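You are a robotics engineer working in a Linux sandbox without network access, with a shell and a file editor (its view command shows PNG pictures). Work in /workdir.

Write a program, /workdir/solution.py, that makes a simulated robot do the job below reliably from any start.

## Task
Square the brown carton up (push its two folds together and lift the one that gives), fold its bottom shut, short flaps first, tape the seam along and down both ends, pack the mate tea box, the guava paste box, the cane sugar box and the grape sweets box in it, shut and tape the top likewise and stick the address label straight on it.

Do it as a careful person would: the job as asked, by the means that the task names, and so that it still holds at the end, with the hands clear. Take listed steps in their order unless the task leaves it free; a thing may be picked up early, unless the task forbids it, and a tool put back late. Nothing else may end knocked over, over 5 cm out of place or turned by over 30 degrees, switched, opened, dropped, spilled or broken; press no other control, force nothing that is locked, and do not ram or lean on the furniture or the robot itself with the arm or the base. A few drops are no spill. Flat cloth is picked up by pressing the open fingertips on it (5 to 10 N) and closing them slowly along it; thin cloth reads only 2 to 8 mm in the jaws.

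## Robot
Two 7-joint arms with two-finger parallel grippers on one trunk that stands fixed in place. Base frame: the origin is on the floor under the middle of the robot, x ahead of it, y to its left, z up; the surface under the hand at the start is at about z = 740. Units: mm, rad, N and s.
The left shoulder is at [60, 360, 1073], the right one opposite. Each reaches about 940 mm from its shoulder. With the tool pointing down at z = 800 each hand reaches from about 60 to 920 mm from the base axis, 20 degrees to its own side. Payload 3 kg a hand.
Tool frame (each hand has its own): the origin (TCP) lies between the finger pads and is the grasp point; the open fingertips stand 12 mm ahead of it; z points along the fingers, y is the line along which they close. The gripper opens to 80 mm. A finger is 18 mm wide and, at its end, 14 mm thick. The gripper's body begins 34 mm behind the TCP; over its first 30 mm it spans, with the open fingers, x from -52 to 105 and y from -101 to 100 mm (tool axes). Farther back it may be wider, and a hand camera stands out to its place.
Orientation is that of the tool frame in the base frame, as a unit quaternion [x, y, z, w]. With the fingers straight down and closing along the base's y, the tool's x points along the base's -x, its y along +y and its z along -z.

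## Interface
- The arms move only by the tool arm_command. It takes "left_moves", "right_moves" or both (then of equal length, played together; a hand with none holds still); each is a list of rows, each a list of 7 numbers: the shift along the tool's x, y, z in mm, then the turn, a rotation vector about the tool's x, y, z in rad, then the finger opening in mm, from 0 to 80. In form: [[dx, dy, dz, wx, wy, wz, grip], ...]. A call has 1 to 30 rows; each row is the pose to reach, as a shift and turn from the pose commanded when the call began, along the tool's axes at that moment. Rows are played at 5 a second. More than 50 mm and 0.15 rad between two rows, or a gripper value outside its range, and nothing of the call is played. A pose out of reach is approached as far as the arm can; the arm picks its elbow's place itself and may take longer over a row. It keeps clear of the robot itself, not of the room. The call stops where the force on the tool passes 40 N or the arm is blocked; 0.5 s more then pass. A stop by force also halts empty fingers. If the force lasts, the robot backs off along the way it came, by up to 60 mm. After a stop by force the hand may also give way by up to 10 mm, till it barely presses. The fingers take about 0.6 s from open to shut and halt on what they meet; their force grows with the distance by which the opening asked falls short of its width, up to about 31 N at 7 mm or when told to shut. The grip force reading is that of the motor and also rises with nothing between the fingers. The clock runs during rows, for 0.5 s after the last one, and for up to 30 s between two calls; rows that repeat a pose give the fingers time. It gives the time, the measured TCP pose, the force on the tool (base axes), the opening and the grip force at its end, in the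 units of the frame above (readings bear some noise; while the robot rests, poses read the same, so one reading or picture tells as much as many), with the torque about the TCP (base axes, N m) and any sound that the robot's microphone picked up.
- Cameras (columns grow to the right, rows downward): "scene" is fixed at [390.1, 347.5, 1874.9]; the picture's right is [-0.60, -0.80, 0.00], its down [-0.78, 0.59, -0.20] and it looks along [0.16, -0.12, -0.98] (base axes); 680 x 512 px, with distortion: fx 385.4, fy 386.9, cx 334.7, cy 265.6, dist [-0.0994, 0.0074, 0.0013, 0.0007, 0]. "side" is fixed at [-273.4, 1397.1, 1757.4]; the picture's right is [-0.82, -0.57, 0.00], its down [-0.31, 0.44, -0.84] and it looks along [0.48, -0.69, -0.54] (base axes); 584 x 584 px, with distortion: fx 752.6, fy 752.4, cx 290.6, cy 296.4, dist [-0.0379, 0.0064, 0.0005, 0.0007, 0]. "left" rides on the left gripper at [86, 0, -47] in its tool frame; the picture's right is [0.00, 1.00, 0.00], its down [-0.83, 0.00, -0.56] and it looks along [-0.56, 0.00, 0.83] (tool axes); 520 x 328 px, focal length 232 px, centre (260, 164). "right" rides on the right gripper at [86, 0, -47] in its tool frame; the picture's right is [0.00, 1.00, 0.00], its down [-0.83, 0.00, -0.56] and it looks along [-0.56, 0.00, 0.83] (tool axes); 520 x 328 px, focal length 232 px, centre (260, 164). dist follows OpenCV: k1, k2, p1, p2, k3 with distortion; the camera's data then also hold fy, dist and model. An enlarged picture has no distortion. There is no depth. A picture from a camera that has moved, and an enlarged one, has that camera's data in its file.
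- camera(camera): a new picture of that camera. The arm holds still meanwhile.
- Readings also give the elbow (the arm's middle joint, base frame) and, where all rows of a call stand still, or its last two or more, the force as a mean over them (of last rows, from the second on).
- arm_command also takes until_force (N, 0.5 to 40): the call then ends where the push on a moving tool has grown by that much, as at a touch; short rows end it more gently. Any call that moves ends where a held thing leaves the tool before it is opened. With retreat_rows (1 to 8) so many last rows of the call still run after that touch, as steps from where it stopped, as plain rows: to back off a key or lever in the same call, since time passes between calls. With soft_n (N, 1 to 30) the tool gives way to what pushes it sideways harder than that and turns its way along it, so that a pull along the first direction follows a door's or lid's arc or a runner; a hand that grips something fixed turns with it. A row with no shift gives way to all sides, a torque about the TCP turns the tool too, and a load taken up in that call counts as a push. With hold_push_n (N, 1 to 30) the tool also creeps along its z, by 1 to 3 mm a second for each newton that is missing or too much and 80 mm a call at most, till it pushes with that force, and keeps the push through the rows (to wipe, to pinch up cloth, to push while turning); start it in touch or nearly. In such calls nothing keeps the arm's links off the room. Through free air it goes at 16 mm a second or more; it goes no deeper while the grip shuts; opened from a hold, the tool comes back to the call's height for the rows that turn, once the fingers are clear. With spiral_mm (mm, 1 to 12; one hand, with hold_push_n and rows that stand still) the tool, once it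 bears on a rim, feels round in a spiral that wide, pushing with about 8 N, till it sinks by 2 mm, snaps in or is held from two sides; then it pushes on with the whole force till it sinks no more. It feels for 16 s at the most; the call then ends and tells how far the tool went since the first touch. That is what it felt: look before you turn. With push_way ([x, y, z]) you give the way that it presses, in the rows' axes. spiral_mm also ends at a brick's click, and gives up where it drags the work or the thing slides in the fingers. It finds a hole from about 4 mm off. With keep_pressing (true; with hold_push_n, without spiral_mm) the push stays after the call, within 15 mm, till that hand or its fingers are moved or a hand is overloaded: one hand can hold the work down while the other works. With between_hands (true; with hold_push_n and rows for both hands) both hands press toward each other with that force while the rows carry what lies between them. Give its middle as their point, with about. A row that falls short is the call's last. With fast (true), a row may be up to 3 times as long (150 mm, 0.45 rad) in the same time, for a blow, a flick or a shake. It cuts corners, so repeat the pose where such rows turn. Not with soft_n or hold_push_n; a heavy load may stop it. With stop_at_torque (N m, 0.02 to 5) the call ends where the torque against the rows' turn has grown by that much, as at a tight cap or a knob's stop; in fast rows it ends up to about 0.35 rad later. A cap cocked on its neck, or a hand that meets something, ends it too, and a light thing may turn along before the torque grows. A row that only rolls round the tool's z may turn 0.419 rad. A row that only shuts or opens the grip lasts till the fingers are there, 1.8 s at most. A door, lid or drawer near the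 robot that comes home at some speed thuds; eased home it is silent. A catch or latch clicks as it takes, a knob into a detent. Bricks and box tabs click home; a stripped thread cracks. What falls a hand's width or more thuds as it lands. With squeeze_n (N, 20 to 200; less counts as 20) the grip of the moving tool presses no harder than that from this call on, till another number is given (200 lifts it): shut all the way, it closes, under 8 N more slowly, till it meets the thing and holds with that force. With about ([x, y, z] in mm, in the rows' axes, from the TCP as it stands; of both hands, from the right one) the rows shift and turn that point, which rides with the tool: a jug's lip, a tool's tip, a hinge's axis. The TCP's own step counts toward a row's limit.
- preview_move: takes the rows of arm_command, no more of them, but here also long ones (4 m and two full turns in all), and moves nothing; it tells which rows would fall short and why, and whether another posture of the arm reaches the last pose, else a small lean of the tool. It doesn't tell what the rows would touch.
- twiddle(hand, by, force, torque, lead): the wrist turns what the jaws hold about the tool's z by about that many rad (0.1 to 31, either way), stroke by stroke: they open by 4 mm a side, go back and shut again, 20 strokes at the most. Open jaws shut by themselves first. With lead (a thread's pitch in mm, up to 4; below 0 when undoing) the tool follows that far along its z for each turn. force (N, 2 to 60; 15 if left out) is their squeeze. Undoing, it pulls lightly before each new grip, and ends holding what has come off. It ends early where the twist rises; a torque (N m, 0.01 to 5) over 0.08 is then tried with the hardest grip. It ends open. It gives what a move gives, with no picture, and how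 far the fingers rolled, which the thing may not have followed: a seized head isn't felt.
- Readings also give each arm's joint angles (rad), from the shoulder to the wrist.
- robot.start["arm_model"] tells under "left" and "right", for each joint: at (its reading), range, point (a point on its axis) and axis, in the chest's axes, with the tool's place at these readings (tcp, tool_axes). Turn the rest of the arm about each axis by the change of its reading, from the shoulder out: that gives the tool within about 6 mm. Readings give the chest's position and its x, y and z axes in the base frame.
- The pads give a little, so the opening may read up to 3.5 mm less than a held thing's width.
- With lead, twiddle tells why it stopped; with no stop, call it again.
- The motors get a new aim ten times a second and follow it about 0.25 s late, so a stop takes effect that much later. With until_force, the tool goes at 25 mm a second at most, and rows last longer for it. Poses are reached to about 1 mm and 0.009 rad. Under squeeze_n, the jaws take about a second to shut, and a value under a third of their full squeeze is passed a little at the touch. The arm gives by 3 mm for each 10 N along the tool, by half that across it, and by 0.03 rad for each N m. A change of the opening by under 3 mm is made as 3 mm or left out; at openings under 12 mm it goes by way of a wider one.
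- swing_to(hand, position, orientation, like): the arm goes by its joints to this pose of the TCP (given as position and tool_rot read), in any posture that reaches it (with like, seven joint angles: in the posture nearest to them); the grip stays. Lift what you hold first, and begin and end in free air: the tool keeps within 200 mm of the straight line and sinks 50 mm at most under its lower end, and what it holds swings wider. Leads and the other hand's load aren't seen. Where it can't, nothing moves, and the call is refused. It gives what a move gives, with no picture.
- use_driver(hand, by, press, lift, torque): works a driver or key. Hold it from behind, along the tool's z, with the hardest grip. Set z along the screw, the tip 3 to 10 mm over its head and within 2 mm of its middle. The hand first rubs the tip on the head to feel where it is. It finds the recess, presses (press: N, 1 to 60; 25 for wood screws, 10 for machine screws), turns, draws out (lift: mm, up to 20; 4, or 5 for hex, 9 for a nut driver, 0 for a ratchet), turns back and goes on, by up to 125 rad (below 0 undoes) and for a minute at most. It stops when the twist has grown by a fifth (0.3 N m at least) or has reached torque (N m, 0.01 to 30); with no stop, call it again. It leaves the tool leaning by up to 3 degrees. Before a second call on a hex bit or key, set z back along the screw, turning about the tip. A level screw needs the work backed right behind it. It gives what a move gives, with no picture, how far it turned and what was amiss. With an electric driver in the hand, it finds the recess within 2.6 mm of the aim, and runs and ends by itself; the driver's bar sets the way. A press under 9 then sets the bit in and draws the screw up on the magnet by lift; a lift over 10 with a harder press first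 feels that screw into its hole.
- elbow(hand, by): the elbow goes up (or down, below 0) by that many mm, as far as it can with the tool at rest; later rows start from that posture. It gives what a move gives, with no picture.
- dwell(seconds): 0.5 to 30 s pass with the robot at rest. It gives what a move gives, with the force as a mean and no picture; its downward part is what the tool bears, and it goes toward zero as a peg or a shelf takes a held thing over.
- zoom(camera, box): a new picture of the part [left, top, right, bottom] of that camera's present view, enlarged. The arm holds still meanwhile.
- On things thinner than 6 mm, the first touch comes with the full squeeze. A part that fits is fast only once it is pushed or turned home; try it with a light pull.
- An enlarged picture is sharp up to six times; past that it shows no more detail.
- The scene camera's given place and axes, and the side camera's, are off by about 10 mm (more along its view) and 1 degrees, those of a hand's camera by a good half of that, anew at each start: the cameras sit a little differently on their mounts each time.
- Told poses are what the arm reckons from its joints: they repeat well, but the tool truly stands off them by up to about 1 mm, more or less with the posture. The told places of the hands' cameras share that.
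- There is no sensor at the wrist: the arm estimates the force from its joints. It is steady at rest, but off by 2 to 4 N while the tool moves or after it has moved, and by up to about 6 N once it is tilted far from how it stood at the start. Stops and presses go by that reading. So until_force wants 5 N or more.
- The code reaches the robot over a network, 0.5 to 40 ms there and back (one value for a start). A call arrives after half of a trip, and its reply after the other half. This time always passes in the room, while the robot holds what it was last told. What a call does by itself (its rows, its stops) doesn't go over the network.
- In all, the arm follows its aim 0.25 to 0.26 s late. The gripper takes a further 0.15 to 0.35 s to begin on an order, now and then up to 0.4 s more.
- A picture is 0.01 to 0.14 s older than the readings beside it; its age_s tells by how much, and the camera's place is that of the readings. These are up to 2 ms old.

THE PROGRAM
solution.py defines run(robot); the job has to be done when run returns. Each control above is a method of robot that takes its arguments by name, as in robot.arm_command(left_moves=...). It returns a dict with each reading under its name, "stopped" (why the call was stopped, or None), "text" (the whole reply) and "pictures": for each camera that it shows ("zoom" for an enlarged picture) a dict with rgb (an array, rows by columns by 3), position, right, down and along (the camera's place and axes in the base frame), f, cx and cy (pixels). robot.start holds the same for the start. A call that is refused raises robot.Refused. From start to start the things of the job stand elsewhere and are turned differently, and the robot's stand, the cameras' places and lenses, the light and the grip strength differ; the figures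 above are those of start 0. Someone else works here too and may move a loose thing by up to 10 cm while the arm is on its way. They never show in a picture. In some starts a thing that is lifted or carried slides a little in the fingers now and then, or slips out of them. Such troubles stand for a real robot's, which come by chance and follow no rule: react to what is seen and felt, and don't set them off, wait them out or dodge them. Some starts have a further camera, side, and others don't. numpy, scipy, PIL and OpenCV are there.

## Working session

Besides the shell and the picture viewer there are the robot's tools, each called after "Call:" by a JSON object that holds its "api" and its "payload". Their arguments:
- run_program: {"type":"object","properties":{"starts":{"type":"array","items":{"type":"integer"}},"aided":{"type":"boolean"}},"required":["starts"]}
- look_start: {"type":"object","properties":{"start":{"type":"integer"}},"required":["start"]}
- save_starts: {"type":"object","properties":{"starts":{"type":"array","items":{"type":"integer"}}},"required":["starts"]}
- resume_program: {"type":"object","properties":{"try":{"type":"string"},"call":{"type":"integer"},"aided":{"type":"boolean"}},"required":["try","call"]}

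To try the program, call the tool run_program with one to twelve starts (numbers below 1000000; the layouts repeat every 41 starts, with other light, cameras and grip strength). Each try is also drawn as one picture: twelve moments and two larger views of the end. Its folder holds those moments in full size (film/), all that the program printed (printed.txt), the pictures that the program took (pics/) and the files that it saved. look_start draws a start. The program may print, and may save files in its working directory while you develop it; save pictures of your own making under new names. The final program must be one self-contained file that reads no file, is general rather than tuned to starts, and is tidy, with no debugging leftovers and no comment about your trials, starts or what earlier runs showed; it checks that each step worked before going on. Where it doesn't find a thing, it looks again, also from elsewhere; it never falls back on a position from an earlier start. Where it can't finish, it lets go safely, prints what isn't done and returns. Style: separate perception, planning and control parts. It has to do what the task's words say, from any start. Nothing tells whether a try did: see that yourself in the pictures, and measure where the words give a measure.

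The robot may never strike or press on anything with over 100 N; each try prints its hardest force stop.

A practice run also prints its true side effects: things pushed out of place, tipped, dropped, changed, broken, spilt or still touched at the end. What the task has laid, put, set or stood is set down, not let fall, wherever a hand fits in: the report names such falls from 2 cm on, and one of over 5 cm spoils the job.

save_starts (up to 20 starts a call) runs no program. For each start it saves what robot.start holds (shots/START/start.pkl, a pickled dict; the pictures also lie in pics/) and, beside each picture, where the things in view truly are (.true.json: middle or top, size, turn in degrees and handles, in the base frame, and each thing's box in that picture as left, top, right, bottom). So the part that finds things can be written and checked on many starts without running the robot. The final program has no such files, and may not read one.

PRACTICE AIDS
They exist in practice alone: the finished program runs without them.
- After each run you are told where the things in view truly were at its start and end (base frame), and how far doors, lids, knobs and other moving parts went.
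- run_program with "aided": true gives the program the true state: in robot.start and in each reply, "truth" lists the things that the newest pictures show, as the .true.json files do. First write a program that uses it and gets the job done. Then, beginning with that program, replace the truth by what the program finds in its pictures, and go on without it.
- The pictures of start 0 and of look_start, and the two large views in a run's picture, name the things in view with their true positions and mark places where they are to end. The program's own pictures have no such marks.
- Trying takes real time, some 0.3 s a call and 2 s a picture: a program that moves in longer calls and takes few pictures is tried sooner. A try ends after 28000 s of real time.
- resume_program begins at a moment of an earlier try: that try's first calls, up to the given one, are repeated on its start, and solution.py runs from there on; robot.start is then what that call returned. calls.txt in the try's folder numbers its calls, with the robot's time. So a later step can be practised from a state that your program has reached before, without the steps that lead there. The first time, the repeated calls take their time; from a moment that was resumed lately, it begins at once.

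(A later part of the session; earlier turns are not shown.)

```bash
cd /workdir; cat src/60_job.py
```

```text
# ======================================================================== the job

def expect(condition, otherwise):
    if not condition:
        raise Setback(otherwise)


def together(stages):
    """Turn a list of poses for both hands into a path for each hand."""
    return {hand: [stage[hand] for stage in stages] for hand in stages[0]}


def both(opening):
    return dict.fromkeys(HANDS, opening)


@contextmanager
def on_setback(undo, *arguments):
    """Undo a piece of work that fails, before the failure is passed on."""
    try:
        yield
    except Setback:
        with suppress(Setback):
            undo(*arguments)
        raise


class Lookout:
    """Takes the hands' cameras to where they see things, and keeps what is known about them."""

    def __init__(self, arms, mover, room):
        self.arms, self.mover, self.room = arms, mover, room
        self.lenses = {hand: Lens() for hand in HANDS}
        self.carton = None
        self.views = []          # those in which the carton was last found
        self.doubts = {}

    def finder(self, name):
        if name in BOXES:
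            return partial(find_box, name=name, gun=self.room.things['gun'])
        return find_gun if name == 'gun' else find_label

    def look(self, *hands):
        return [View(*self.arms.picture(hand), self.arms.width(hand), self.lenses[hand]) for hand in hands]

    def look_from(self, poses):
        self.mover.travel({hand: [pose] for hand, pose in poses.items()}, dict.fromkeys(poses, 80))
        return self.look(*poses)

    def seek(self, what, finder, place, hands=HANDS):
        """Look at a place until a finder finds its thing, from other sides if need be; returns it and the views."""
        views = []
        for dx, dy, dz in ((0, 0, 0), (60, -90, 30), (-60, 90, 60)):
            x, y = np.clip(place[0] + dx, 520, 720), np.clip(place[1] + dy, -420, 420)
            views += self.look_from({hand: watching(hand, x, y, self.mover.height + dz) for hand in hands})
            found = finder(views)
            if found is not None:
                return found, views
        raise Setback(f'the {what} is not to be seen')

    def survey(self):
        self.mover.rise(*HANDS)
        views = []
        for poses in zip(*map(survey_poses, HANDS)):
            self.arms.move(dict(zip(HANDS, poses)), 240, 41, both(80), settle=1)
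            views += self.look(*HANDS)
        for lens in self.lenses.values():
            learn_colour_cast([view for view in views if view.lens is lens])
        expect(learn_mounts(views, list(self.lenses.values())) > 60, 'the views share too little to check the cameras')
        self.carton = find_flat_carton(views) or self.seek('carton', find_flat_carton, (620, 0))[0]
        for name in ('gun', 'label', *BOXES):
            pose, hand = self.finder(name)(views), 'left' if name in BOXES else 'right'
            if pose is None:
                pose, _ = self.seek(name, self.finder(name), (640, 280 * SIDE[hand]), [hand])
            self.room.things[name] = pose
        self.room.top, self.room.relief = map_table(views, self.room.shapes() + self.carton.shape(), Room.CELL)

    def see_carton(self, *guesses, hands=HANDS):
        """Find the carton in one of some states; by default in the one in which it was last seen."""
        guesses = guesses or (self.carton,)
        self.mover.height = max(Mover.CRUISE, *(outline(guess.shape(), 2)[:, 2].max() + 165 for guess in guesses))
        finder = lambda views: find_carton(views, *guesses)
        self.carton, self.views = self.seek('carton', finder, guesses[0].frame[:2, 3], hands)
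        return self.carton

    def see_thing(self, name, hand):
        """Find a loose thing; one that lies far from where it was is looked at again from there."""
        for _ in range(2):
            last = self.room.things[name]
            place = outline(placed(last, own_shape(name)), 2).mean(0)[:2] - (20, 90 * SIDE[hand])
            self.room.things[name], _ = self.seek(name, self.finder(name), place, [hand])
            if apart(last, self.room.things[name])[0] < 50:
                break
        return self.room.things[name]

    def see_inside(self):
        x, y = self.carton.frame[:2, 3]
        view, _ = self.look_from({'left': peering_pose(self.carton, self.mover.height),
                                  'right': watching('right', x, y - 170, self.mover.height)})
        view.adapt(inside_points(self.carton))
        return [view]

    def confirm_carton(self, *hands, tolerance=7):
        carton, found = fit_carton(self.look(*hands), self.carton, (8, 5, 3))
        self._confirm('carton', self.carton.frame, carton.frame, found, tolerance)

    def confirm_thing(self, name, hand, colour, shape):
        self._confirm(name, self.room.things[name], *self._glance(name, hand, colour, shape), 7)

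    def still_there(self, name, hand, colour, shape):
        pose, found = self._glance(name, hand, colour, shape)
        return found.support > 0.4 and apart(pose, self.room.things[name])[0] < 15

    def _glance(self, name, hand, colour, shape):
        expected = self.room.things[name]
        return locate(self.look(hand), colour, shape, expected[2, 3], place_of(expected), (20, 14, 8, 5, 3, 3))

    def _confirm(self, name, expected, seen, found, tolerance):
        """Object to a thing that a last close look misses, unless a second search has found it there again."""
        doubted = self.doubts.pop(name, None)
        if found.support > 0.4 and apart(seen, expected)[0] < tolerance:
            return
        if doubted is None or apart(doubted, expected)[0] > 4:
            self.doubts[name] = expected
            raise Setback(f'the {name} seems to have been moved')


class Job:
    """The steps of the job. Each can be tried again after a setback, and checks what it has done."""

    def __init__(self, robot):
        self.arms, self.room = Arms(robot), Room()
        self.mover = Mover(self.arms, self.room)
        self.eyes = Lookout(self.arms, self.mover, self.room)
        self.spot = None                 # where the carton stands for the work
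        self.outcomes = []               # the states in which the present step may leave the carton
        self.gun_home = None             # while the gun is out: where it belongs
        self.gun_pitch = None            # and how steeply it was lifted
        self.box_home = None             # while a box is in the hand: its name and where it was grasped
        self.lifted = set()              # the boxes that have been in the hand
        self.balked = set()              # and those that have been taken out again for not going down
        self.first_end = -1              # the end of the carton at which the first box lies
        self.stack = CARTON_FLOOR        # the height of what lies in the carton's middle
        self.label_side = None           # while the label is in the hand: the side of that hand's camera

    @property
    def carton(self):
        return self.eyes.carton

    def steps(self):
        def closing(end):
            return [(f'shutting the {end}', self.shut), (f'taping the {end}', self.tape),
                    ('putting the tape gun back', self.tidy_gun)]

        return [('finding the things', self.survey), ('squaring the carton', self.square),
                ('standing the carton on its top', self.stand_up), *closing('bottom'),
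                ('laying the carton down', self.tip_over), ('standing the carton on its bottom', self.stand_up),
                ('opening the top', self.spread),
                *[(f'packing the {name}', partial(self.pack, name)) for name in BOXES],
                *closing('top'), ('sticking the label on', self.label)]

    def attempt(self, name, step):
        """Try a step till it works; returns whether it has."""
        self.outcomes = []
        for tries in range(8):
            try:
                if tries:
                    self.take_stock()
                step()
                return True
            except Setback as setback:
                print(f'{name}: {setback}')
                self.stand_back()
        return False

    def stand_back(self):
        for hand in ['left'] if self.holds_gun() else HANDS:
            with suppress(Setback):
                self.arms.work({hand: raised(self.arms.aim[hand], 40)})
                self.mover.rise(hand)

    def free_hands(self):
        return ['left'] if self.label_side else HANDS

    def empty_hands(self):
        self.put_gun_back()
        self.put_box_back()

    def take_stock(self):
        self.empty_hands()
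        if self.carton is not None:
            self.eyes.see_carton(self.carton, *self.outcomes, hands=self.free_hands())

    def survey(self):
        self.eyes.survey()
        self.spot = plan_spot(self.room, self.mover.models)

    # ---- the carton

    def square(self):
        if self.carton.skew > -25:
            return
        plan = plan_squaring(self.eyes.see_carton(), self.room)
        if plan.clearance(self.room) < 0 and self.carton.skew == FLAT:
            self.drag(plan_drag(self.carton, self.room))
            plan = plan_squaring(self.carton, self.room)
        self.mover.travel({hand: plan.path(hand) for hand in HANDS}, both(plan.OPENING))
        self.eyes.confirm_carton(*HANDS)
        self.outcomes = [plan.result(skew) for skew in (-10, -30, -50, -70)]
        with on_setback(self.mover.part):
            self.push_folds(plan)
        expect(self.eyes.see_carton(*self.outcomes, self.carton).skew > -25, 'the carton has not stayed open')

    def push_folds(self, plan):
        arms = self.arms
        arms.move(plan.hover(5), speed=60)
        arms.work(plan.hover(0), speed=6, settle=1)
        rest = arms.force(plan.leading) - arms.force(plan.trailing)

        def correction(wanted):
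            line = unit(arms.aim[plan.leading][:3, 3] - arms.aim[plan.trailing][:3, 3])
            return 0.45 * (wanted - (arms.force(plan.leading) - arms.force(plan.trailing) - rest) @ line / 2)

        press = 0.0
        while self.carton.skew == FLAT and correction(31) > 0.7:
            press += min(correction(31), 5.5)
            expect(press < 24, 'the fingers have missed the folds')
            arms.work(plan.poses(*plan.beginning, press), speed=8, settle=1)
        for *stage, push in plan.stages:
            press += np.clip(correction(push), -6, 2) if push else 0
            arms.work(plan.poses(*stage, press), settle=1)
        arms.wait(5)
        arms.work(together([plan.poses(*stage, press) for stage in plan.RETURN] + plan.leaving(press)))

    def drag(self, shift):
        """Slide the flat carton under the fingertips of one hand."""
        arms, hand = self.arms, 'left' if self.carton.frame[1, 3] > 0 else 'right'
        over = fingertips(pointing_down(90 * SIDE[hand]), (*self.carton.frame[:2, 3], TABLE + 16))
        self.mover.travel({hand: [raised(over, 40), shifted(over, shift)]}, {hand: 80})
        self.eyes.confirm_carton(hand)
        arms.move({hand: over})
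        arms.work({hand: at_height(over, TABLE + TIP + 2 * BOARD - 3.5)}, speed=15, settle=1)
        arms.work({hand: shifted(arms.aim[hand], shift)})
        arms.work({hand: raised(arms.aim[hand], 30)})
        self.eyes.see_carton(self.carton.moved(*shift))

    def stands_at_spot(self):
        distance, angle = apart(self.carton.ground, planar(*self.spot))
        return self.carton.standing and distance < 30 and angle < 8

    def stand_up(self):
        if self.stands_at_spot():
            return
        arms = self.arms
        plan = plan_stand_up(self.carton, self.spot, self.room, self.mover.models)
        hand, ready = plan.hand, backed(plan.grasp, 55)

        def let_go():
            arms.grip({hand: 30}, settle=2)
            arms.work({hand: backed(arms.aim[hand], 50)}, speed=80)

        self.mover.park(HANDS[hand == 'left'])
        self.mover.travel({hand: [ready, plan.grasp] + plan.path}, {hand: 50})
        self.eyes.confirm_carton(*HANDS, tolerance=12)
        self.outcomes = [plan.goal]
        with on_setback(let_go):
            arms.move({hand: plan.grasp}, speed=50, settle=1)
            arms.grip({hand: 0}, squeeze_n=200)
            with on_setback(lambda: arms.width(hand) > 1 and self.mover.retreat(hand, [plan.grasp] + plan.path)):
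                arms.work({hand: plan.path[:-1]}, speed=90, spin=25)
                arms.work({hand: plan.path[-1]}, speed=25, settle=1)
        let_go()
        self.eyes.see_carton(*self.outcomes, self.carton)
        expect(self.stands_at_spot(), 'the carton is not standing in its place')

    def straighten(self, exactly=False):
        """Slide the standing carton back to its spot, if it has been pushed away from there."""
        distance, angle = apart(self.carton.ground, planar(*self.spot))
        if distance < 45 and angle < 10 and not exactly:
            return
        goal = self.carton.moved(*(self.spot - place_of(self.carton.ground)))
        self.carry_between_hands(sliding_hands, [self.carton.frame, goal.frame], goal)

    def shut(self):
        self.straighten()
        self.fold_short_flaps()
        self.fold_long_flaps()

    def fold_short_flaps(self):
        arms, carton = self.arms, self.carton
        first = min(*carton.flaps[2:], 0)
        folding = [short_flap_poses(carton, angle) for angle in (first, *range(15, 151, 15))]
        ready = short_flap_poses(carton, first, 25)
        self.mover.travel(together([ready] + folding[::3]), both(0))
        self.eyes.confirm_carton(*HANDS)
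        self.outcomes = [replace(carton, skew=0.0, flaps=(*carton.flaps[:2], 88, 88))]
        arms.move(short_flap_poses(carton, first, 4), speed=60)
        arms.work(together(folding), speed=32)
        arms.wait(10)
        arms.work(together(folding[:5:-1] + [short_flap_poses(carton, 78, 25)]), speed=45)
        self.eyes.see_carton(*self.outcomes)

    def fold_long_flaps(self):
        arms, carton = self.arms, self.carton
        first = min(*carton.flaps[:2], 0) - 1
        angles = [first, *(angle for angle in (-40, -25, -10) if angle > first), 10, 20, 30, 50, 70, 88]
        folding = [long_flap_poses(carton, angle) for angle in angles]
        self.mover.travel(together([long_flap_poses(carton, first, 10)] + folding[::2]), both(80))
        self.eyes.confirm_carton(*HANDS)
        self.outcomes = [replace(carton, flaps=(angle, angle, 90, 90)) for angle in (first / 2, 0)]
        expect(not arms.move(together(folding), until_force=20, speed=35), 'the long flaps jam on the short ones')
        arms.wait(4)
        arms.work(together([long_flap_poses(carton, 60, 4), long_flap_poses(carton, 30, 8)]), speed=60)
        self.eyes.see_carton(replace(carton, flaps=(50, 50, 90, 90)))

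    def hold_carton(self, along, lean):
        """Press both long flaps down with the left hand."""
        poses = [holding_pose(self.carton, along, lean, height) for height in (62, 4, -3)]
        self.mover.travel({'left': poses}, {'left': HOLDING_OPENING})
< truncated lines 320-401 >
...e')
        arms.grip({'right': 0}, squeeze_n=200)
        self.gun_home = gun if self.gun_home is None else self.gun_home
        self.gun_pitch = self.gun_angle('pitch', lambda pitch: lifting_path(gun, pitch)[1:])
        arms.work({'right': lifting_path(gun, self.gun_pitch)}, speed=50, spin=15, settle=1)
        expect(self.holds_gun(), 'the tape gun is not in the hand')

    def gun_angle(self, kind, path_for):
        """The most suitable angle of the gun for which there is room and reach."""
        angles = gun_angles(kind, self.arms.strength('right'))
        for angle in angles[:-1]:
            points = hand_points(path_for(angle), GUN_HANDLE_WIDTH)
            if (min(self.room.clearance(points, ['gun']), points[:, 2].min() - TABLE) > 5
                    and self.arms.can_follow({'right': path_for(angle)})):
                return angle
        return angles[-1]

    def put_gun_back(self):
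        """A gun that hangs by its tail can only be laid down from upright, which leaves it the other way round."""
        if not self.holds_gun():
            return
        arms, seat, gun, pitch = self.arms, self.gun_seat(), self.gun_home, self.gun_pitch
        if seat[0, 3] > 0:
            gun, pitch = gun @ planar(*2 * outline(gun_shape())[:, :2].mean(0), 180), 75
        grasp = gun_grasp(gun, self.room, self.carton.shape()) @ seat
        path = [pose @ seat for pose in lifting_path(gun, pitch, 5)[::-1]]
        self.mover.bring('right', 'gun', inverse(GUN_GRIP @ seat), [raised(path[0], 40)] + path + [grasp],
                         self.carton.shape())
        arms.work({'right': path}, speed=50, spin=15)
        arms.move({'right': raised(grasp, -1)}, speed=20, spin=10, until_force=12)
        arms.grip({'right': 50}, settle=2)
        self.room.things['gun'] = gun
        arms.work({'right': backed(arms.aim['right'], 50)}, speed=80)

    def withdraw_gun(self):
        self.release_carton()
        if self.holds_gun():
            tool = self.arms.aim['right']
            outward = unit((carry(tool @ inverse(GUN_GRIP), GUN_ROLLER) - self.carton.frame[:3, 3]) * (0, 1, 1))
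            self.arms.work({'right': [shifted(tool, 20 * outward), shifted(tool, 20 * outward + 60 * Z)]})

    def lay_tape(self):
        """One strip: up the right end, along the seam and down the left end."""
        arms, carton, end = self.arms, self.carton, HALF_LONG
        lift = 0.0

        def checked_seat():
            found = self.gun_seat()
            expect(max(apart(found, np.eye(4))) < 8, 'the tape gun has shifted in the fingers')
            return found

        def poses(*stations):
            return [raised(taping_pose(carton, *station), lift) @ seat for station in stations]

        def roll(*stations, speed=30):
            arms.work({'right': poses(*stations)}, speed=speed, spin=30, settle=1)

        def catches(slant, depth):
            arms.sounds.clear()
            roll((-end - 20, -45, slant), speed=50)
            checked_seat()
            roll((-end - 2 + depth, -45, slant), speed=15)
            roll((-end - 1 + depth, -35, slant), (-end + 1 + depth, -9, slant))
            roll((-end - 13, -7, slant))
            return any('rip' in sound for sound in arms.sounds)

        self.mover.height = carton.crease + 275
        self.mover.bring('right', 'gun', inverse(GUN_GRIP), taping_course(carton), carton.shape())
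        seat = checked_seat()
        slant = self.gun_angle('right end', lambda s: poses((-end - 20, -45, s), (-end, -45, s), (-end, -7, s)))
        expect(catches(slant, 0) or catches(slant, 5), 'the tape does not catch on the carton')
        roll((-end - 12, 11, slant / 2 + 9), (-end - 4, 17, 15), (-end + 8, 17, 5))
        free = arms.force('right')[2]
        roll((-end + 8, 8, 0), speed=15)
        lift = np.clip((arms.force('right')[2] - free - 16) / 3, -6, 8)
        roll((-end + 70, 8, 5))
        self.release_carton()
        roll((5, 8, -5), (55, 8, -10), (end - 9, 8, -20), speed=35)
        roll((end - 6, 11, -45), (end - 4, 14, -60), (end + 10, 14, -68), (end + 16, 6, -75))
        lift = 0.0
        slant = self.gun_angle('left end', lambda s: poses((end + 17, -14, s), (end + 18, -48, s)))
        roll((end + 17, -14, slant))
        self.hold_carton(0, 0)
        checked_seat()
        roll((end + 2, -14, slant), speed=15)
        roll((end + 2, -48, slant))
        roll((end + 18, -48, slant + 3))
        self.release_carton()
        roll((end + 30, -30, -60), (end + 30, 60, -50), (0, 70, -20), speed=80)

    # ---- the boxes

    def pack(self, name):
        """The first box goes to one end of the carton, the others are stacked in its middle."""
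        first = name == next(iter(BOXES))
        self.straighten()
        fallen_in = name in self.lifted and shows_inside(self.eyes.see_inside(), name, self.carton)
        if not fallen_in:
            self.put_in(name, self.take_box(name), first)
        for _ in range(3):
            self.eyes.see_carton()
            views = self.eyes.see_inside()
            expect(shows_inside(views, name, self.carton), f'the {name} is not in the carton')
            box = find_box_inside(views, name, self.carton, self.stack) if first or fallen_in else None
            if box is None or not self.rearrange(name, box, first):
                break
        del self.room.things[name]
        if not first and (box is None or abs(box[1, 3]) < 45):
            self.stack += BOXES[name][1][2]

    def roll_for(self, first):
        """A box on the carton's floor is put down by a hand that is rolled toward the first box's end, or from it."""
        return self.first_end * (25 if first else -7 if self.stack == CARTON_FLOOR else 0)

    def way_to_box(self, name):
        """A box that has fallen on its side, or lies where the hand has no room, is pushed first."""
        arms, room, arm = self.arms, self.room, self.mover.models['left']
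        for _ in range(4):
            box = self.eyes.see_thing(name, 'left')
            path = lies_flat(box) and plan_box_pick(name, box, room, self.carton, arm)
            if path:
                return path
            path = plan_box_push(name, room, self.carton, arm)
            self.mover.travel({'left': path}, {'left': 0}, self.carton.shape())
            expect(not arms.move({'left': path[1]}, until_force=8), f'the {name} is not where it was seen')
            arms.work({'left': path[2]}, speed=10, settle=1)
            arms.work({'left': path[3:]})
        raise Setback(f'there is no room to grasp the {name}')

    def take_box(self, name):
        arms, size = self.arms, BOXES[name][1]
        path = self.way_to_box(name)
        grasp = path[1]
        self.mover.travel({'left': path}, {'left': 80}, self.carton.shape())
        self.eyes.confirm_thing(name, 'left', 'other', [block(size)])
        expect(not arms.move({'left': grasp}, settle=1, until_force=15), f'the fingers do not get round the {name}')
        arms.grip_gently('left', size[1])
        with on_setback(arms.grip, {'left': 80}):
            expect(arms.holds('left', size[1]), f'the fingers have missed the {name}')
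        self.lifted.add(name)
        self.box_home = name, grasp
        arms.work({'left': raised(grasp, 45)}, speed=60)
        expect(arms.holds('left', size[1]), f'the {name} has not come up with the hand')
        return grasp

    def put_in(self, name, grasp, first):
        arms, size = self.arms, BOXES[name][1]
        in_hand = box_in_hand(self.room.things[name], grasp)
        path = packing_path(self.carton, name, in_hand, self.roll_for(first), self.stack)
        self.mover.bring('left', name, in_hand, path, self.carton.shape())
        with on_setback(self.mover.retreat, 'left', path):
            if self.reach_down(path) and name not in self.balked:
                self.balked.add(name)
                raise Setback(f'the {name} meets something on its way down')
            top = carry(arms.pose('left') @ in_hand, corners(size))[:, 2].max()
            expect(top < self.carton.crease - 5, f'the {name} does not go down into the carton')
            expect(arms.holds('left', size[1]), f'the {name} has left the hand')
        self.let_box_go(name, first)

    def let_box_go(self, name, first):
        arms = self.arms
        arms.grip({'left': BOXES[name][1][1] + 6})
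        arms.work({'left': raised(arms.aim['left'], 40)})
        arms.resume_aim('left')
        if first:
            self.nudge(self.first_end)
        self.leave_carton()

    def put_box_back(self):
        name, grasp = self.box_home or (None, None)
        if name and self.arms.holds('left', BOXES[name][1][1]):
            self.mover.travel({'left': [raised(grasp, 25)]})
            self.arms.move({'left': raised(grasp, -1)}, until_force=8)
            self.arms.grip({'left': 80})

    def reach_down(self, path):
        """Go down into the carton till something is touched; returns whether that was before the last stretch."""
        self.arms.move({'left': path[1]})
        self.arms.raise_elbow('left')       # which keeps the wrist off the short flap
        early = self.arms.move({'left': path[2:4]}, speed=25, spin=18, until_force=8)
        if not early:
            self.arms.move({'left': path[4]}, speed=10, until_force=6)
        return early

    def leave_carton(self):
        self.arms.work({'left': inside_pose(self.carton, 0, max(self.carton.crease, self.arms.aim['left'][2, 3]))})

    def nudge(self, end):
        """Slide a box on the carton's floor from beside the middle to the end."""
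        arms, path = self.arms, nudging_path(self.carton, end)
        arms.work({'left': path[0]}, spin=25)
        arms.work({'left': path[1]}, opening={'left': 0}, settle=4)
        if not arms.move({'left': path[2:]}, speed=15, spin=15, until_force=10):
            for opening in (25, 45, 60, 70, 40):
                arms.grip({'left': opening}, settle=0)

    def rearrange(self, name, box, first):
        """Shift a box, given in the carton's frame, to where the short flaps pass it; False if it stays."""
        arms, size, y = self.arms, BOXES[name][1], box[1, 3]
        alone = self.stack == CARTON_FLOOR and (first or y * self.first_end < 0)
        if first and abs(y) > 28:
            self.first_end = int(np.sign(y))
        centred = np.abs(carry(box, corners(size))[:, 1]).max() < 39
        aside, askew = alone and abs(y) > 28, abs(wrap(yaw_of(box), 180)) > 30
        if abs(y) > (66 if alone else 45) or centred and not first or askew and not aside:
            return False
        path = reaching_path(self.carton, np.clip(y, -20, 20), box[2, 3] + size[2] / 2 - 5)
        self.mover.travel({'left': path}, {'left': 76}, self.carton.shape())
        with on_setback(self.mover.retreat, 'left', path):
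            if aside:
                arms.move({'left': path[1]})
                self.nudge(int(np.sign(y)))
            elif not self.reach_down(path):
                arms.grip_gently('left', size[1])
                in_hand = box_in_hand(self.carton.ground @ box, arms.aim['left'])
                path = packing_path(self.carton, name, in_hand, self.roll_for(first), self.stack)
                arms.work({'left': [raised(arms.aim['left'], 12), raised(path[-1], 12)]}, speed=20, spin=12)
                arms.move({'left': path[-1]}, speed=10, until_force=6)
                self.let_box_go(name, first)
        self.leave_carton()
        return True

    # ---- the label

    def label(self):
        if find_label_on(self.eyes.views, self.carton) is None:
            if self.label_side is None:
                self.peel_label()
            self.lay_label()
        self.press_label()
        askew = abs(wrap(yaw_of(self.see_label()) - yaw_of(self.carton.ground), 90))
        if askew > 8:
            print(f'The label is stuck on {askew:.0f} degrees askew.')

    def see_label(self):
        self.eyes.see_carton(hands=self.free_hands())
        label = find_label_on(self.eyes.views, self.carton)
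        expect(label is not None, 'the label is not on the carton')
        self.label_side = None
        return label

    def peel_label(self):
        arms, label = self.arms, self.eyes.see_thing('label', 'right')
        side, path = plan_peeling(label, self.carton, self.room, self.mover.models['right'])
        self.mover.park('left')
        self.mover.travel({'right': path}, {'right': LABEL_OPENING})
        self.eyes.confirm_thing('label', 'right', 'white', [block(LABEL)])
        with on_setback(self.mover.retreat, 'right', path[:4]):
            arms.move({'right': path[1]})
            arms.work({'right': path[2:4]}, speed=25, settle=1)
        arms.grip({'right': 0}, settle=4)
        with suppress(Setback):
            arms.work({'right': path[4:6]}, speed=35)
        expect(not self.eyes.still_there('label', 'right', 'white', [block(LABEL)]), 'the label is still on its feeder')
        self.label_side = side

    def lay_label(self):
        """The glue clings to the lower finger, so the left hand pins the label down while the right one lets go."""
        arms, path = self.arms, laying_path(self.carton, self.label_side)
        pinning = [holding_pose(self.carton, along, 38, height) for along, height in ((90, 60), (90, 14), (40, 14), (40, -3))]
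        self.mover.travel({'right': path}, {'right': 0})
        self.mover.travel({'left': pinning}, {'left': HOLDING_OPENING})
        with on_setback(self.mover.retreat, 'right', path[:3]):
            arms.move({'right': path[1:3]}, speed=100, settle=5)
        with suppress(Setback):
            arms.work({'right': path[3:]}, speed=25, settle=1)
        with suppress(Setback):
            arms.work({'left': pinning[1:3]})
            arms.work({'left': pinning[3]}, speed=15, settle=1)
        arms.grip({'right': 20})
        arms.work({'right': shifted(arms.aim['right'], self.carton.ground[:3, :3] @ (0, -45, 0))}, speed=25)
        arms.work({'right': raised(arms.aim['right'], 50)}, speed=60)
        self.release_carton()
        self.mover.park('right')

    def press_label(self):
        label = self.see_label()
        presses = [fingertips(turn(Z, yaw_of(self.carton.ground)) @ pointing_down(-90), point)
                   for point in carry(label, grid((-38, 0, 38), [0], [0]))]
        self.mover.park('left')
        self.mover.travel({'right': [raised(presses[0], 30)]}, {'right': 20})
        for press in presses:
            self.arms.work({'right': [raised(press, 15), raised(press, -3), raised(press, 15)]}, speed=25)


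def run(robot):
    job = Job(robot)
    steps = job.steps()
    for index, (name, step) in enumerate(steps):
        if not job.attempt(name, step):
            with suppress(Setback):
                job.empty_hands()
                job.stand_back()
            print('Not done:', ', '.join(name for name, _ in steps[index:]))
            return
    with suppress(Setback):
        job.mover.park(*HANDS)
    print('Done.')
```

```bash
cd /workdir; cat src/40_planning.py; cat dev/ld.py
```

```text
# ======================================================================== planning

def hand_points(poses, opening):
    points = np.vstack([outline(finger_shape(opening), 4), outline(hand_body_shape(), 7)])
    return np.vstack([carry(pose, points) for pose in poses])


class Room:
    """The table and what stands on it, the carton aside."""

    CELL = 5.0

    def __init__(self):
        self.things = {}
        self.top = self.relief = None

    def shapes(self, without=()):
        return [prism for name, pose in self.things.items() if name not in without
                for prism in placed(pose, own_shape(name))]

    def _cells(self, image, points):
        return lookup(image.astype(np.float32), (points[:, 1::-1] - AREA[::-1, 0]) / self.CELL)

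    def on_table(self, points):
        return self._cells(self.top, points) > 0.5

    def gaps(self, points, without=(), more=()):
        gaps = distance_to(self.shapes(without) + list(more), points)
        if self.relief is not None:
            relief = self._cells(cv2.dilate(self.relief, np.ones((3, 3))), points)
            gaps = np.minimum(gaps, np.where(relief > 1, 0.6 * (points[:, 2] - TABLE - relief), np.inf))
        return gaps

    def clearance(self, points, without=(), more=()):
        return self.gaps(points, without, more).min()


def densified(poses, step=70.0, angle=25.0):
    dense = [poses[0]]
    for a, b in zip(poses, poses[1:]):
        count = int(np.max(apart(a, b) / vec(step, angle))) + 1
        dense += [blend(a, b, (i + 1) / count) for i in range(count)]
    return dense


class Arm:
    """The kinematics of one arm."""

    # Postures to begin a search from: fingers down, toward the other hand, and ahead in two ways.
    SEEDS = ((0.2, 0.3, 0, 1.9, 0, 1), (0.4, 0.4, -0.3, 2.1, 1.4, 1.3),
             (1.1, 0.6, 0, 2.1, -2, 1.4), (0.4, 0, 0.1, 2.5, -2.6, 1))

    def __init__(self, model, chest, side):
        self.side = side
        self.at, self.limits = np.array(model['at']), np.array(model['range'])
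        self.points = carry(chest, model['point'])
        self.axes = np.array([chest[:3, :3] @ unit(axis) for axis in model['axis']])
        self.tool = chest @ frame(Rotation.from_matrix(np.transpose(model['tool_axes'])).as_matrix(), model['tcp'])

    def forward(self, joints):
        """The tool's pose, and each joint's axis and a point on it."""
        rotation, offset = np.eye(3), np.zeros(3)
        axes, points = np.empty((2, 7, 3))
        for i, angle in enumerate(joints - self.at):
            axes[i], points[i] = rotation @ self.axes[i], rotation @ self.points[i] + offset
            rotation = rotation @ cv2.Rodrigues(self.axes[i] * angle)[0]
            offset = points[i] - rotation @ self.points[i]
        return frame(rotation, offset) @ self.tool, axes, points

    def inward(self, pose):
        """The level direction from a pose toward the shoulder."""
        return unit((self.points[0] - pose[:3, 3]) * (1, 1, 0))

    def solve(self, goal, joints):
        """Joint angles near the given ones that reach a pose, or None."""
        middle, half = self.limits.mean(1), np.ptp(self.limits, axis=1) / 2
        for step in range(50):
            tool, axes, points = self.forward(joints)
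            error = np.r_[(goal[:3, 3] - tool[:3, 3]) / 300, cv2.Rodrigues(goal[:3, :3] @ tool[:3, :3].T)[0].ravel()]
            if step > 3 and np.abs(error).max() < 0.003:
                return joints
            jacobian = np.vstack([np.cross(axes, tool[:3, 3] - points).T / 300, axes.T])
            used = (joints - middle) / half
            freedom = jacobian.T * np.clip(8 * (1 - np.abs(used)), 0.03, 1)[:, None]
            undo = freedom @ np.linalg.inv(jacobian @ freedom + 5e-4 * np.eye(6))
            ease = -0.12 * used ** 7 * (step < 25)
            change = undo @ (error - jacobian @ ease) + ease
            joints = np.clip(joints + change * min(1, 0.4 / (np.abs(change).max() + 1e-9)), *self.limits.T)
        return None

    def follow(self, poses, joints):
        """The joint angles along a path, or None if the arm cannot stay on it."""
        track = []
        for pose in densified(poses):
            joints = self.solve(pose, joints)
            if joints is None or track and np.abs(joints - track[-1]).max() > 1.2:
                return None
            track.append(joints)
        return np.array(track)

    def arc(self, ends, postures):
        """The poses between two ends as the joints turn evenly, in postures near the given ones; [] if there are none."""
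        first, last = (self.solve(pose, joints) for pose, joints in zip(ends, postures))
        if first is None or last is None:
            return []
        count = 2 + int(np.abs(last - first).max() / 0.35)
        return [ends[0], *(self.forward(joints)[0] for joints in np.linspace(first, last, count + 1)[1:-1]), ends[1]]

    def stages(self, joints, posture, height):
        """Poses and postures on the way between two postures, with the tool kept up to a height."""
        for between in np.linspace(joints, posture, 5)[1:-1]:
            pose = self.forward(between)[0]
            pose = at_height(pose, max(pose[2, 3], height))
            between = self.solve(pose, between)
            if between is not None:
                yield pose, between

    def comfort(self, track, room, more=()):
        """High when the joints keep off their ends, the elbow is up and out, the links clear and the shoulder untwisted."""
        if track is None:
            return -np.inf
        spare = min((track - self.limits[:, 0]).min(), (self.limits[:, 1] - track).min(), track[:, 3].min() - 0.5)
        points = np.array([self.forward(joints)[2] for joints in track])
        elbow, wrist, last = points[:, 3], points[:, 5], points[:, 6]
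        links = np.vstack([elbow, (elbow + wrist) / 2, wrist, last])
        gap = min(room.clearance(links, more=more), links[:, 2].min() - TABLE) - 55
        return (min(spare, 0.3) + min(gap, 25) / 100 + (elbow[:, 2].min() - 1300) / 2000
                + min((self.side * elbow[:, 1]).min() - 250, 0) / 700 + min(1.3 - np.abs(track[:, [0, 2]]).max(), 0) / 4)

    def best_track(self, poses, room, more=()):
        """The most comfortable way to follow a path: its comfort and its joint angles."""
        starts = []
        for seed, roll in itertools.product(self.SEEDS, (-2.4, -0.8, 0.8)):
            joints = self.solve(poses[0], vec(*seed, roll))
            if joints is not None and all(np.abs(joints - other).max() > 0.5 for other in starts):
                starts.append(joints)
        tracks = [self.follow(poses, joints) for joints in starts] + [None]
        return max(((self.comfort(track, room, more), track) for track in tracks), key=lambda pair: pair[0])


def fingertips(rotation, point):
    """The tool pose that has the middle of its fingertips at a point."""
    return frame(rotation, point - TIP * rotation[:, 2])


def touching(rotation, point, normal, opening, gap=0.0):
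    """The tool pose whose fingertips stand over a point and, with their nearest corner, at its plane."""
    half = opening / 2 + FINGER[1]
    nearest = np.min(corners((FINGER[0], 2 * half, 0)) @ rotation.T @ normal)
    return fingertips(rotation, point + normal * (gap - nearest))


def watching(hand, x, y, z):
    """A pose from which a hand's camera looks at a place from that hand's own side."""
    return frame(pointing_down(90 * SIDE[hand], -4), (x - 20, y + 190 * SIDE[hand], z))


def survey_poses(hand):
    stations = ((540, 340, 180, -10), (600, 400, 90, -15), (640, 300, 20, -20), (600, 320, 90, -40), (580, 200, 90, -4))
    return [frame(pointing_down(SIDE[hand] * heading, lean), (x, SIDE[hand] * y, 1130)) for x, y, heading, lean in stations]


import glob,pickle,sys,time
sys.path.insert(0,'/workdir/dev')
exec(''.join(open(f).read() for f in sorted(glob.glob('/workdir/src/*.py'))))
from viz import hcat,vcat,save
np.set_printoptions(precision=1,suppress=True,linewidth=200)
import zlib
def state(run,k):
    S=pickle.loads(zlib.decompress(pickle.load(open(glob.glob('/workdir/runs/%s*/states.pkl'%run)[0],'rb'))[k]))
    room=Room(); vars(room).update(S['room']); m=S['model']
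    chest=frame(np.transpose(m['chest axes']),m['chest position'])
    return S,room,S['carton'] and Carton(**S['carton']),{h:Arm(m['arm_model'][h],chest,SIDE[h]) for h in HANDS}
```

```bash
cd /workdir; sed -n 315,405p src/60_job.py
```

```text
    def hold_carton(self, along, lean):
        """Press both long flaps down with the left hand."""
        poses = [holding_pose(self.carton, along, lean, height) for height in (62, 4, -3)]
        self.mover.travel({'left': poses}, {'left': HOLDING_OPENING})
        self.arms.work({'left': poses[1]})
        self.arms.work({'left': poses[2]}, speed=15, settle=1)

    def release_carton(self):
        self.arms.work({'left': raised(self.arms.aim['left'], 70)}, speed=60)
        self.mover.park('left')

    def tip_over(self):
        if self.carton.standing:
            self.carry_between_hands(tipping_hands, *plan_tipping(self.carton))
            expect(not self.carton.standing, 'the carton is still upside down')

    def carry_between_hands(self, hands, frames, goal):
        """Take the carton through some frames; `hands` gives the hands' poses for a frame and a gap."""
        arms, start = self.arms, self.carton.frame
        path = [hands(pose, -6) for pose in frames]
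        leaving = [hands(frames[-1], gap) for gap in (8, 40)]
        self.mover.travel(together([hands(start, 50)] + path[::3] + leaving[1:]), both(SQUEEZING_OPENING))
        self.eyes.confirm_carton(*HANDS)
        self.outcomes = [goal]
        with on_setback(self.mover.part):
            arms.move(hands(start, 6), speed=80)
            arms.work(hands(start, -6), speed=15, settle=1)
            arms.work(together(path[:-1]), speed=70, spin=25)
            arms.work(path[-1], speed=20, spin=10, settle=1)
            arms.work(together(leaving), speed=50)
        self.eyes.see_carton(goal, self.carton)

    def spread(self):
        arms, carton = self.arms, self.carton
        bending = [spreading_poses(carton, angle) for angle in (0, 20, 40, 60, 80, 92)]
        ready = spreading_poses(carton, 0, 10)
        above = {hand: raised(pose, 50) for hand, pose in ready.items()}
        self.mover.travel(together([above] + bending[::2]), both(80))
        self.eyes.confirm_carton(*HANDS)
        self.outcomes = [replace(carton, flaps=(angle, angle, 0, 0)) for angle in (-52, -26)]
        arms.move(ready, speed=50)
        arms.work(together(bending))
        arms.wait(8)
        arms.work(together(bending[:1:-1] + [spreading_poses(carton, 30)]), speed=60)
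        expect(max(self.eyes.see_carton(*self.outcomes).flaps[:2]) < -35, 'the flaps do not stay open')

    # ---- the tape

    def tape(self):
        if is_taped(self.eyes.views, self.carton):
            return
        self.straighten(exactly=not can_tape(self.carton, self.mover.models['right']))
        self.hold_carton(60, 25)
        self.eyes.see_carton(replace(self.carton, flaps=SHUT), hands=['right'])
        with on_setback(self.withdraw_gun):
            self.take_gun()
            self.lay_tape()
        self.put_gun_back()
        self.eyes.see_carton()
        expect(is_taped(self.eyes.views, self.carton), 'the tape does not run along the seam and down both ends')

    def tidy_gun(self):
        """See to it that the gun lies where it was first taken from."""
        def at_home():
            distance, angle = apart(self.eyes.see_thing('gun', 'right'), self.gun_home)
            return distance < 25 and angle < 12

        if self.gun_home is not None and not at_home():
            self.take_gun()
            self.put_gun_back()
            self.eyes.see_carton()
            expect(at_home(), 'the tape gun is not back in its place')
        self.gun_home = None

    def holds_gun(self):
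        return self.gun_home is not None and self.arms.holds('right', GUN_HANDLE_WIDTH)

    def gun_seat(self):
        return find_gun_seat(*self.eyes.look('right'), self.arms.pose('right'))

    def take_gun(self):
        arms, gun = self.arms, self.eyes.see_thing('gun', 'right')
        grasp = gun_grasp(gun, self.room, self.carton.shape())
        self.mover.travel({'right': [backed(grasp, 45), grasp] + lifting_path(gun)}, {'right': 50})
        self.eyes.confirm_thing('gun', 'right', 'red', gun_red_shape())
        expect(not arms.move({'right': grasp}, settle=1, until_force=15), 'the fingers do not get round the handle')
        arms.grip({'right': 0}, squeeze_n=200)
        self.gun_home = gun if self.gun_home is None else self.gun_home
        self.gun_pitch = self.gun_angle('pitch', lambda pitch: lifting_path(gun, pitch)[1:])
        arms.work({'right': lifting_path(gun, self.gun_pitch)}, speed=50, spin=15, settle=1)
```

```bash
cd /workdir; cat src/52_mover.py src/50_control.py
```

```text
class Mover:
    """Takes the hands from one piece of work to the next, high over the table."""

    CRUISE = 1130.0

    def __init__(self, arms, room):
        self.arms, self.room = arms, room
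        start = arms.robot.start
        chest = frame(np.transpose(start['chest axes']), start['chest position'])
        self.models = {hand: Arm(start['arm_model'][hand], chest, SIDE[hand]) for hand in HANDS}
        self.height = self.CRUISE

    def go(self, paths, opening=None):
        """Move through free air: briskly, but gently with the tape gun, which sags in the fingers if jerked."""
        arms = self.arms
        if any(arms.holds(hand, GUN_HANDLE_WIDTH) for hand in paths):
            arms.move(paths, 90, 28, settle=1)
        elif opening or any(max(apart(arms.aim[hand], pose)) > 1 for hand in paths for pose in paths[hand]):
            arms.move(paths, 240, 41, opening, settle=1)

    def aloft(self, hand, pose, joints):
        """The way up to cruising height and the posture there; it bends toward the shoulder if the arm runs out."""
        model = self.models[hand]
        rise = max(self.height + 60 * abs(pose[2, 1]) - pose[2, 3], 0)
        for straight, drawn in itertools.product((0.5, 0.3, 0.15), range(0, 240, 30)):
            way = [raised(pose, straight * rise), shifted(pose, rise * Z + drawn * model.inward(pose))]
            track = model.follow([pose] + way, joints)
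            if (track is not None and track[:, 3].min() > min(0.6, joints[3] - 0.2)
                    and track[-1, 3] > min(0.75, joints[3] - 0.05)):
                return way, track[-1]
        return [raised(pose, 50), raised(pose, 100)], joints

    def rise(self, *hands):
        with suppress(Shortfall):
            self.go({hand: self.aloft(hand, self.arms.aim[hand], self.arms.joints(hand))[0] for hand in hands})
        self.arms.resume_aim(*hands)

    def travel(self, paths, opening=None, more=()):
        """Bring hands to the first poses of their paths, in postures that can follow those paths."""
        self.rise(*paths)
        highs, descents = {}, {}
        for hand, path in paths.items():
            model = self.models[hand]
            comfort, track = model.best_track(path, self.room, more)
            if track is None:
                raise Setback(f"the work is out of the {hand} arm's reach")
            (via, high), posture = self.aloft(hand, path[0], track[0])
            if not self.leads_to(hand, [high], [via] + path, comfort - 0.15, more):
                self.swing(hand, high, posture)
            highs[hand], descents[hand] = [high], [via, path[0]]
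        self.go(highs, opening)
        self.go(descents)

    def leads_to(self, hand, way, path, comfort, more):
        """Whether an arm, as it stands, can go a way and then follow a path with that much comfort."""
        model, joints = self.models[hand], self.arms.joints(hand)
        across = model.follow([self.arms.aim[hand]] + way, joints)
        return (model.comfort(across, self.room) > min(0.2, comfort, model.comfort(joints[None], self.room) - 0.05)
                and model.comfort(model.follow(way[-1:] + path, across[-1]), self.room, more) > comfort
                and self.arms.can_follow({hand: way + path}))

    def bring(self, hand, name, in_hand, path, more):
        """Carry a thing to the first pose of a path, no higher than need be."""
        model, start = self.models[hand], self.arms.aim[hand]
        points = np.vstack([carry(in_hand, outline(own_shape(name))), hand_points([np.eye(4)], 50)])
        comfort, track = model.best_track(path, self.room, more)
        for drawn, rise in itertools.product((0, 0.6), range(0, 330, 30)) if track is not None else ():
            height = min(start[2, 3], path[0][2, 3]) + rise
            first, last = (max(height - pose[2, 3], 0) for pose in (start, path[0]))
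            way = model.arc([shifted(start, first * (Z + drawn * model.inward(start))), raised(path[0], last)],
                            [self.arms.joints(hand), track[0]])
            if way:
                swept = np.vstack([carry(pose, points) for pose in densified(way, 20, 8)])
                if (self.room.clearance(swept, [name], more) > 15 and swept[:, 2].min() > TABLE + 3
                        and self.leads_to(hand, way, path, min(comfort - 0.15, 0.1), more)):
                    return self.go({hand: way + path[:1]})
        return self.travel({hand: path}, more=more)

    def retreat(self, hand, path):
        """Go back to the start of a path from wherever on it the hand is."""
        nearest = np.argmin([sum(apart(self.arms.aim[hand], pose)) for pose in path])
        self.arms.work({hand: path[nearest::-1]})

    def part(self):
        """Draw the hands apart."""
        aim = self.arms.aim
        line = 35 * unit((aim['left'] - aim['right'])[:3, 3] * (1, 1, 0))
        self.arms.work({hand: shifted(aim[hand], SIDE[hand] * line) for hand in HANDS})

    def swing(self, hand, pose, posture):
        """Change an arm's posture. Failing a direct way, the other hand makes room, then the arm goes in stages."""
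        arms, other = self.arms, HANDS[hand == 'left']
        if arms.swing(hand, pose, posture):
            return
        aside = arms.aim[other]
        if aside[2, 3] > self.CRUISE - 10 and SIDE[other] * aside[1, 3] < 450:
            arms.move({other: frame(aside[:3, :3], (520, 500 * SIDE[other], aside[2, 3]))}, speed=240)
            if arms.swing(hand, pose, posture):
                return
        for stage in self.models[hand].stages(arms.joints(hand), posture, self.height):
            if arms.swing(hand, *stage) and arms.swing(hand, pose, posture):
                return
        raise Setback(f'the {hand} arm finds no way to its work')

    def park(self, *hands):
        self.travel({hand: [frame(pointing_down(90 * SIDE[hand]), (440, 570 * SIDE[hand], self.height))]
                     for hand in hands})


# ======================================================================== control

class Arms:
    """Moves the two arms and keeps track of what they were told and what they report."""

    ROWS_PER_SECOND = 5
    ROWS_PER_CALL = 30

    def __init__(self, robot):
        self.robot = robot
        self.readings = robot.start
        self.sounds = []
        self.aim = {hand: self.pose(hand) for hand in HANDS}
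        self.opening = {hand: float(np.clip(self.width(hand), 0, 80)) for hand in HANDS}

    def call(self, control, **arguments):
        reply = getattr(self.robot, control)(**arguments)
        if 'left_position' in reply:
            self.readings = reply
        self.sounds += [line for line in reply['text'].splitlines() if line.startswith('heard')]
        return reply

    def pose(self, hand):
        rotation = Rotation.from_quat(self.readings[hand + '_tool_rot']).as_matrix()
        return frame(rotation, self.readings[hand + '_position'])

    def force(self, hand):
        return np.array(self.readings[hand + '_contact_force'])

    def width(self, hand):
        return self.readings[hand + '_grip_width']

    def strength(self, hand):
        return self.readings[hand + '_grip_force']

    def holds(self, hand, width):
        """Whether the fingers press on something about that wide."""
        return self.strength(hand) > 2.5 and self.opening[hand] < width and abs(self.width(hand) - width) < 8

    def joints(self, hand):
        return np.array(self.readings[hand + '_joint angles'])

    def picture(self, hand):
        """A picture from a hand's camera, with the pose of that hand."""
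        return self.call('camera', camera=hand)['pictures'][hand], self.pose(hand)

    def wait(self, seconds):
        self.call('dwell', seconds=seconds)

    def move(self, paths, speed=150.0, spin=35.0, opening=None, settle=0, knocks=0, **options):
        """Play poses through together; `paths` maps hands to a pose or to equally long lists.

        Returns whether a touch that was asked for has ended the move. After so many `knocks` the move
        goes on at half its speed; any other stop is a setback, and so is a hand that falls short.
        """
        self.opening.update(opening or {})
        rows = self._rows(paths, speed, spin, settle)
        count = len(next(iter(rows.values())))
        for part in np.array_split(np.arange(count), -(-count // self.ROWS_PER_CALL)):
            moves = {hand + '_moves': self._moves(hand, [poses[i] for i in part]) for hand, poses in rows.items()}
            reply = self.call('arm_command', **moves, **options)
            stopped = reply['stopped'] or ''
            short = [hand for hand, poses in rows.items() if self._fell_short(hand, poses[part[-1]], reply)]
            for hand, poses in rows.items():
                self.aim[hand] = self.pose(hand) if stopped or hand in short else poses[part[-1]]
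            if stopped and 'until_force' in options and 'left the tool' not in stopped:
                return True
            if knocks and 'passed its limit' in stopped:
                row = re.search(r'row (\d+)', stopped)
                rest = {hand: poses[part[int(row[1]) - 1 if row else -1]:] for hand, poses in rows.items()}
                return self.move(rest, speed / 2, spin / 2, knocks=knocks - 1, **options)
            if stopped or short:
                raise Setback(stopped) if stopped else Shortfall(f'the {short[0]} hand fell short of its aim')
        return False

    def work(self, paths, speed=40.0, **options):
        """Move in touch with the carton, where an edge that slips past a finger may give a knock."""
        return self.move(paths, speed, knocks=2, **options)

    def grip(self, openings, settle=3, **options):
        """Move the fingers alone; whether they hold anything is for the caller to check."""
        with suppress(Setback):
            self.work({hand: self.aim[hand] for hand in openings}, opening=openings, settle=settle, **options)

    def grip_gently(self, hand, width):
        """Shut the fingers on a soft thing, only as far as it takes to carry it."""
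        self.grip({hand: width + 3}, settle=0, squeeze_n=20)
        self.grip({hand: width - 3})
        if self.strength(hand) < 5.5:
            self.grip({hand: width - 6})

    def raise_elbow(self, hand):
        self.call('elbow', hand=hand, by=150)

    def resume_aim(self, *hands):
        """A stop shifts the commanded pose by an untold amount; in free air the measured pose gives it back."""
        for hand in hands:
            distance, angle = apart(self.aim[hand], self.pose(hand))
            if distance > 1.8 or angle > 0.8:
                self.aim[hand] = self.pose(hand)

    def can_follow(self, paths):
        """Whether the arms, from their present postures, reach all poses of their paths."""
        for hand, path in paths.items():
            text = self.call('preview_move', **{hand + '_moves': self._moves(hand, path)})['text']
            if 'fall short' in text and 'other arm' not in text:
                return False
        return True

    def swing(self, hand, pose, posture):
        """Go to a pose by the joints, through free air; False if there is no way."""
        try:
            reply = self.call('swing_to', hand=hand, position=pose[:3, 3].tolist(), like=posture.tolist(),
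                              orientation=Rotation.from_matrix(pose[:3, :3]).as_quat().tolist())
        except self.robot.Refused:
            return False
        self.aim[hand] = self.pose(hand) if reply['stopped'] else pose
        if reply['stopped']:
            raise Setback(reply['stopped'])
        return True

    def _rows(self, paths, speed, spin, settle):
        paths = {hand: [path] if isinstance(path, np.ndarray) else list(path) for hand, path in paths.items()}
        per_row = vec(min(speed, 240), min(spin, 41)) / self.ROWS_PER_SECOND
        rows = {hand: [] for hand in paths}
        last = dict(self.aim)
        for goals in zip(*paths.values()):
            goals = dict(zip(paths, goals))
            count = max(1, int(np.ceil(max(np.max(apart(last[hand], goals[hand]) / per_row) for hand in goals))))
            for hand, goal in goals.items():
                rows[hand] += [blend(last[hand], goal, share) for share in np.linspace(0, 1, count + 1)[1:]]
            last = goals
        return {hand: poses + poses[-1:] * settle for hand, poses in rows.items()}

    def _moves(self, hand, poses):
        """The rows for some poses; their rotation vectors grow on past a half turn instead of flipping."""
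        rows, turned = [], np.zeros(3)
        for pose in poses:
            step = inverse(self.aim[hand]) @ pose
            short = rotation_vector(step[:3, :3])
            long = short * (1 - 2 * np.pi / max(np.linalg.norm(short), 1e-9))
            turned = min(short, long, key=lambda way: np.linalg.norm(way - turned)) if short.any() else short
            rows.append([*step[:3, 3].tolist(), *turned.tolist(), float(self.opening[hand])])
        return rows

    def _fell_short(self, hand, goal, reply):
        distance, angle = apart(self.pose(hand), goal)
        if 'out of reach' in reply['text']:
            return distance > 5 or angle > 2
        return distance > 18 or angle > 8
```

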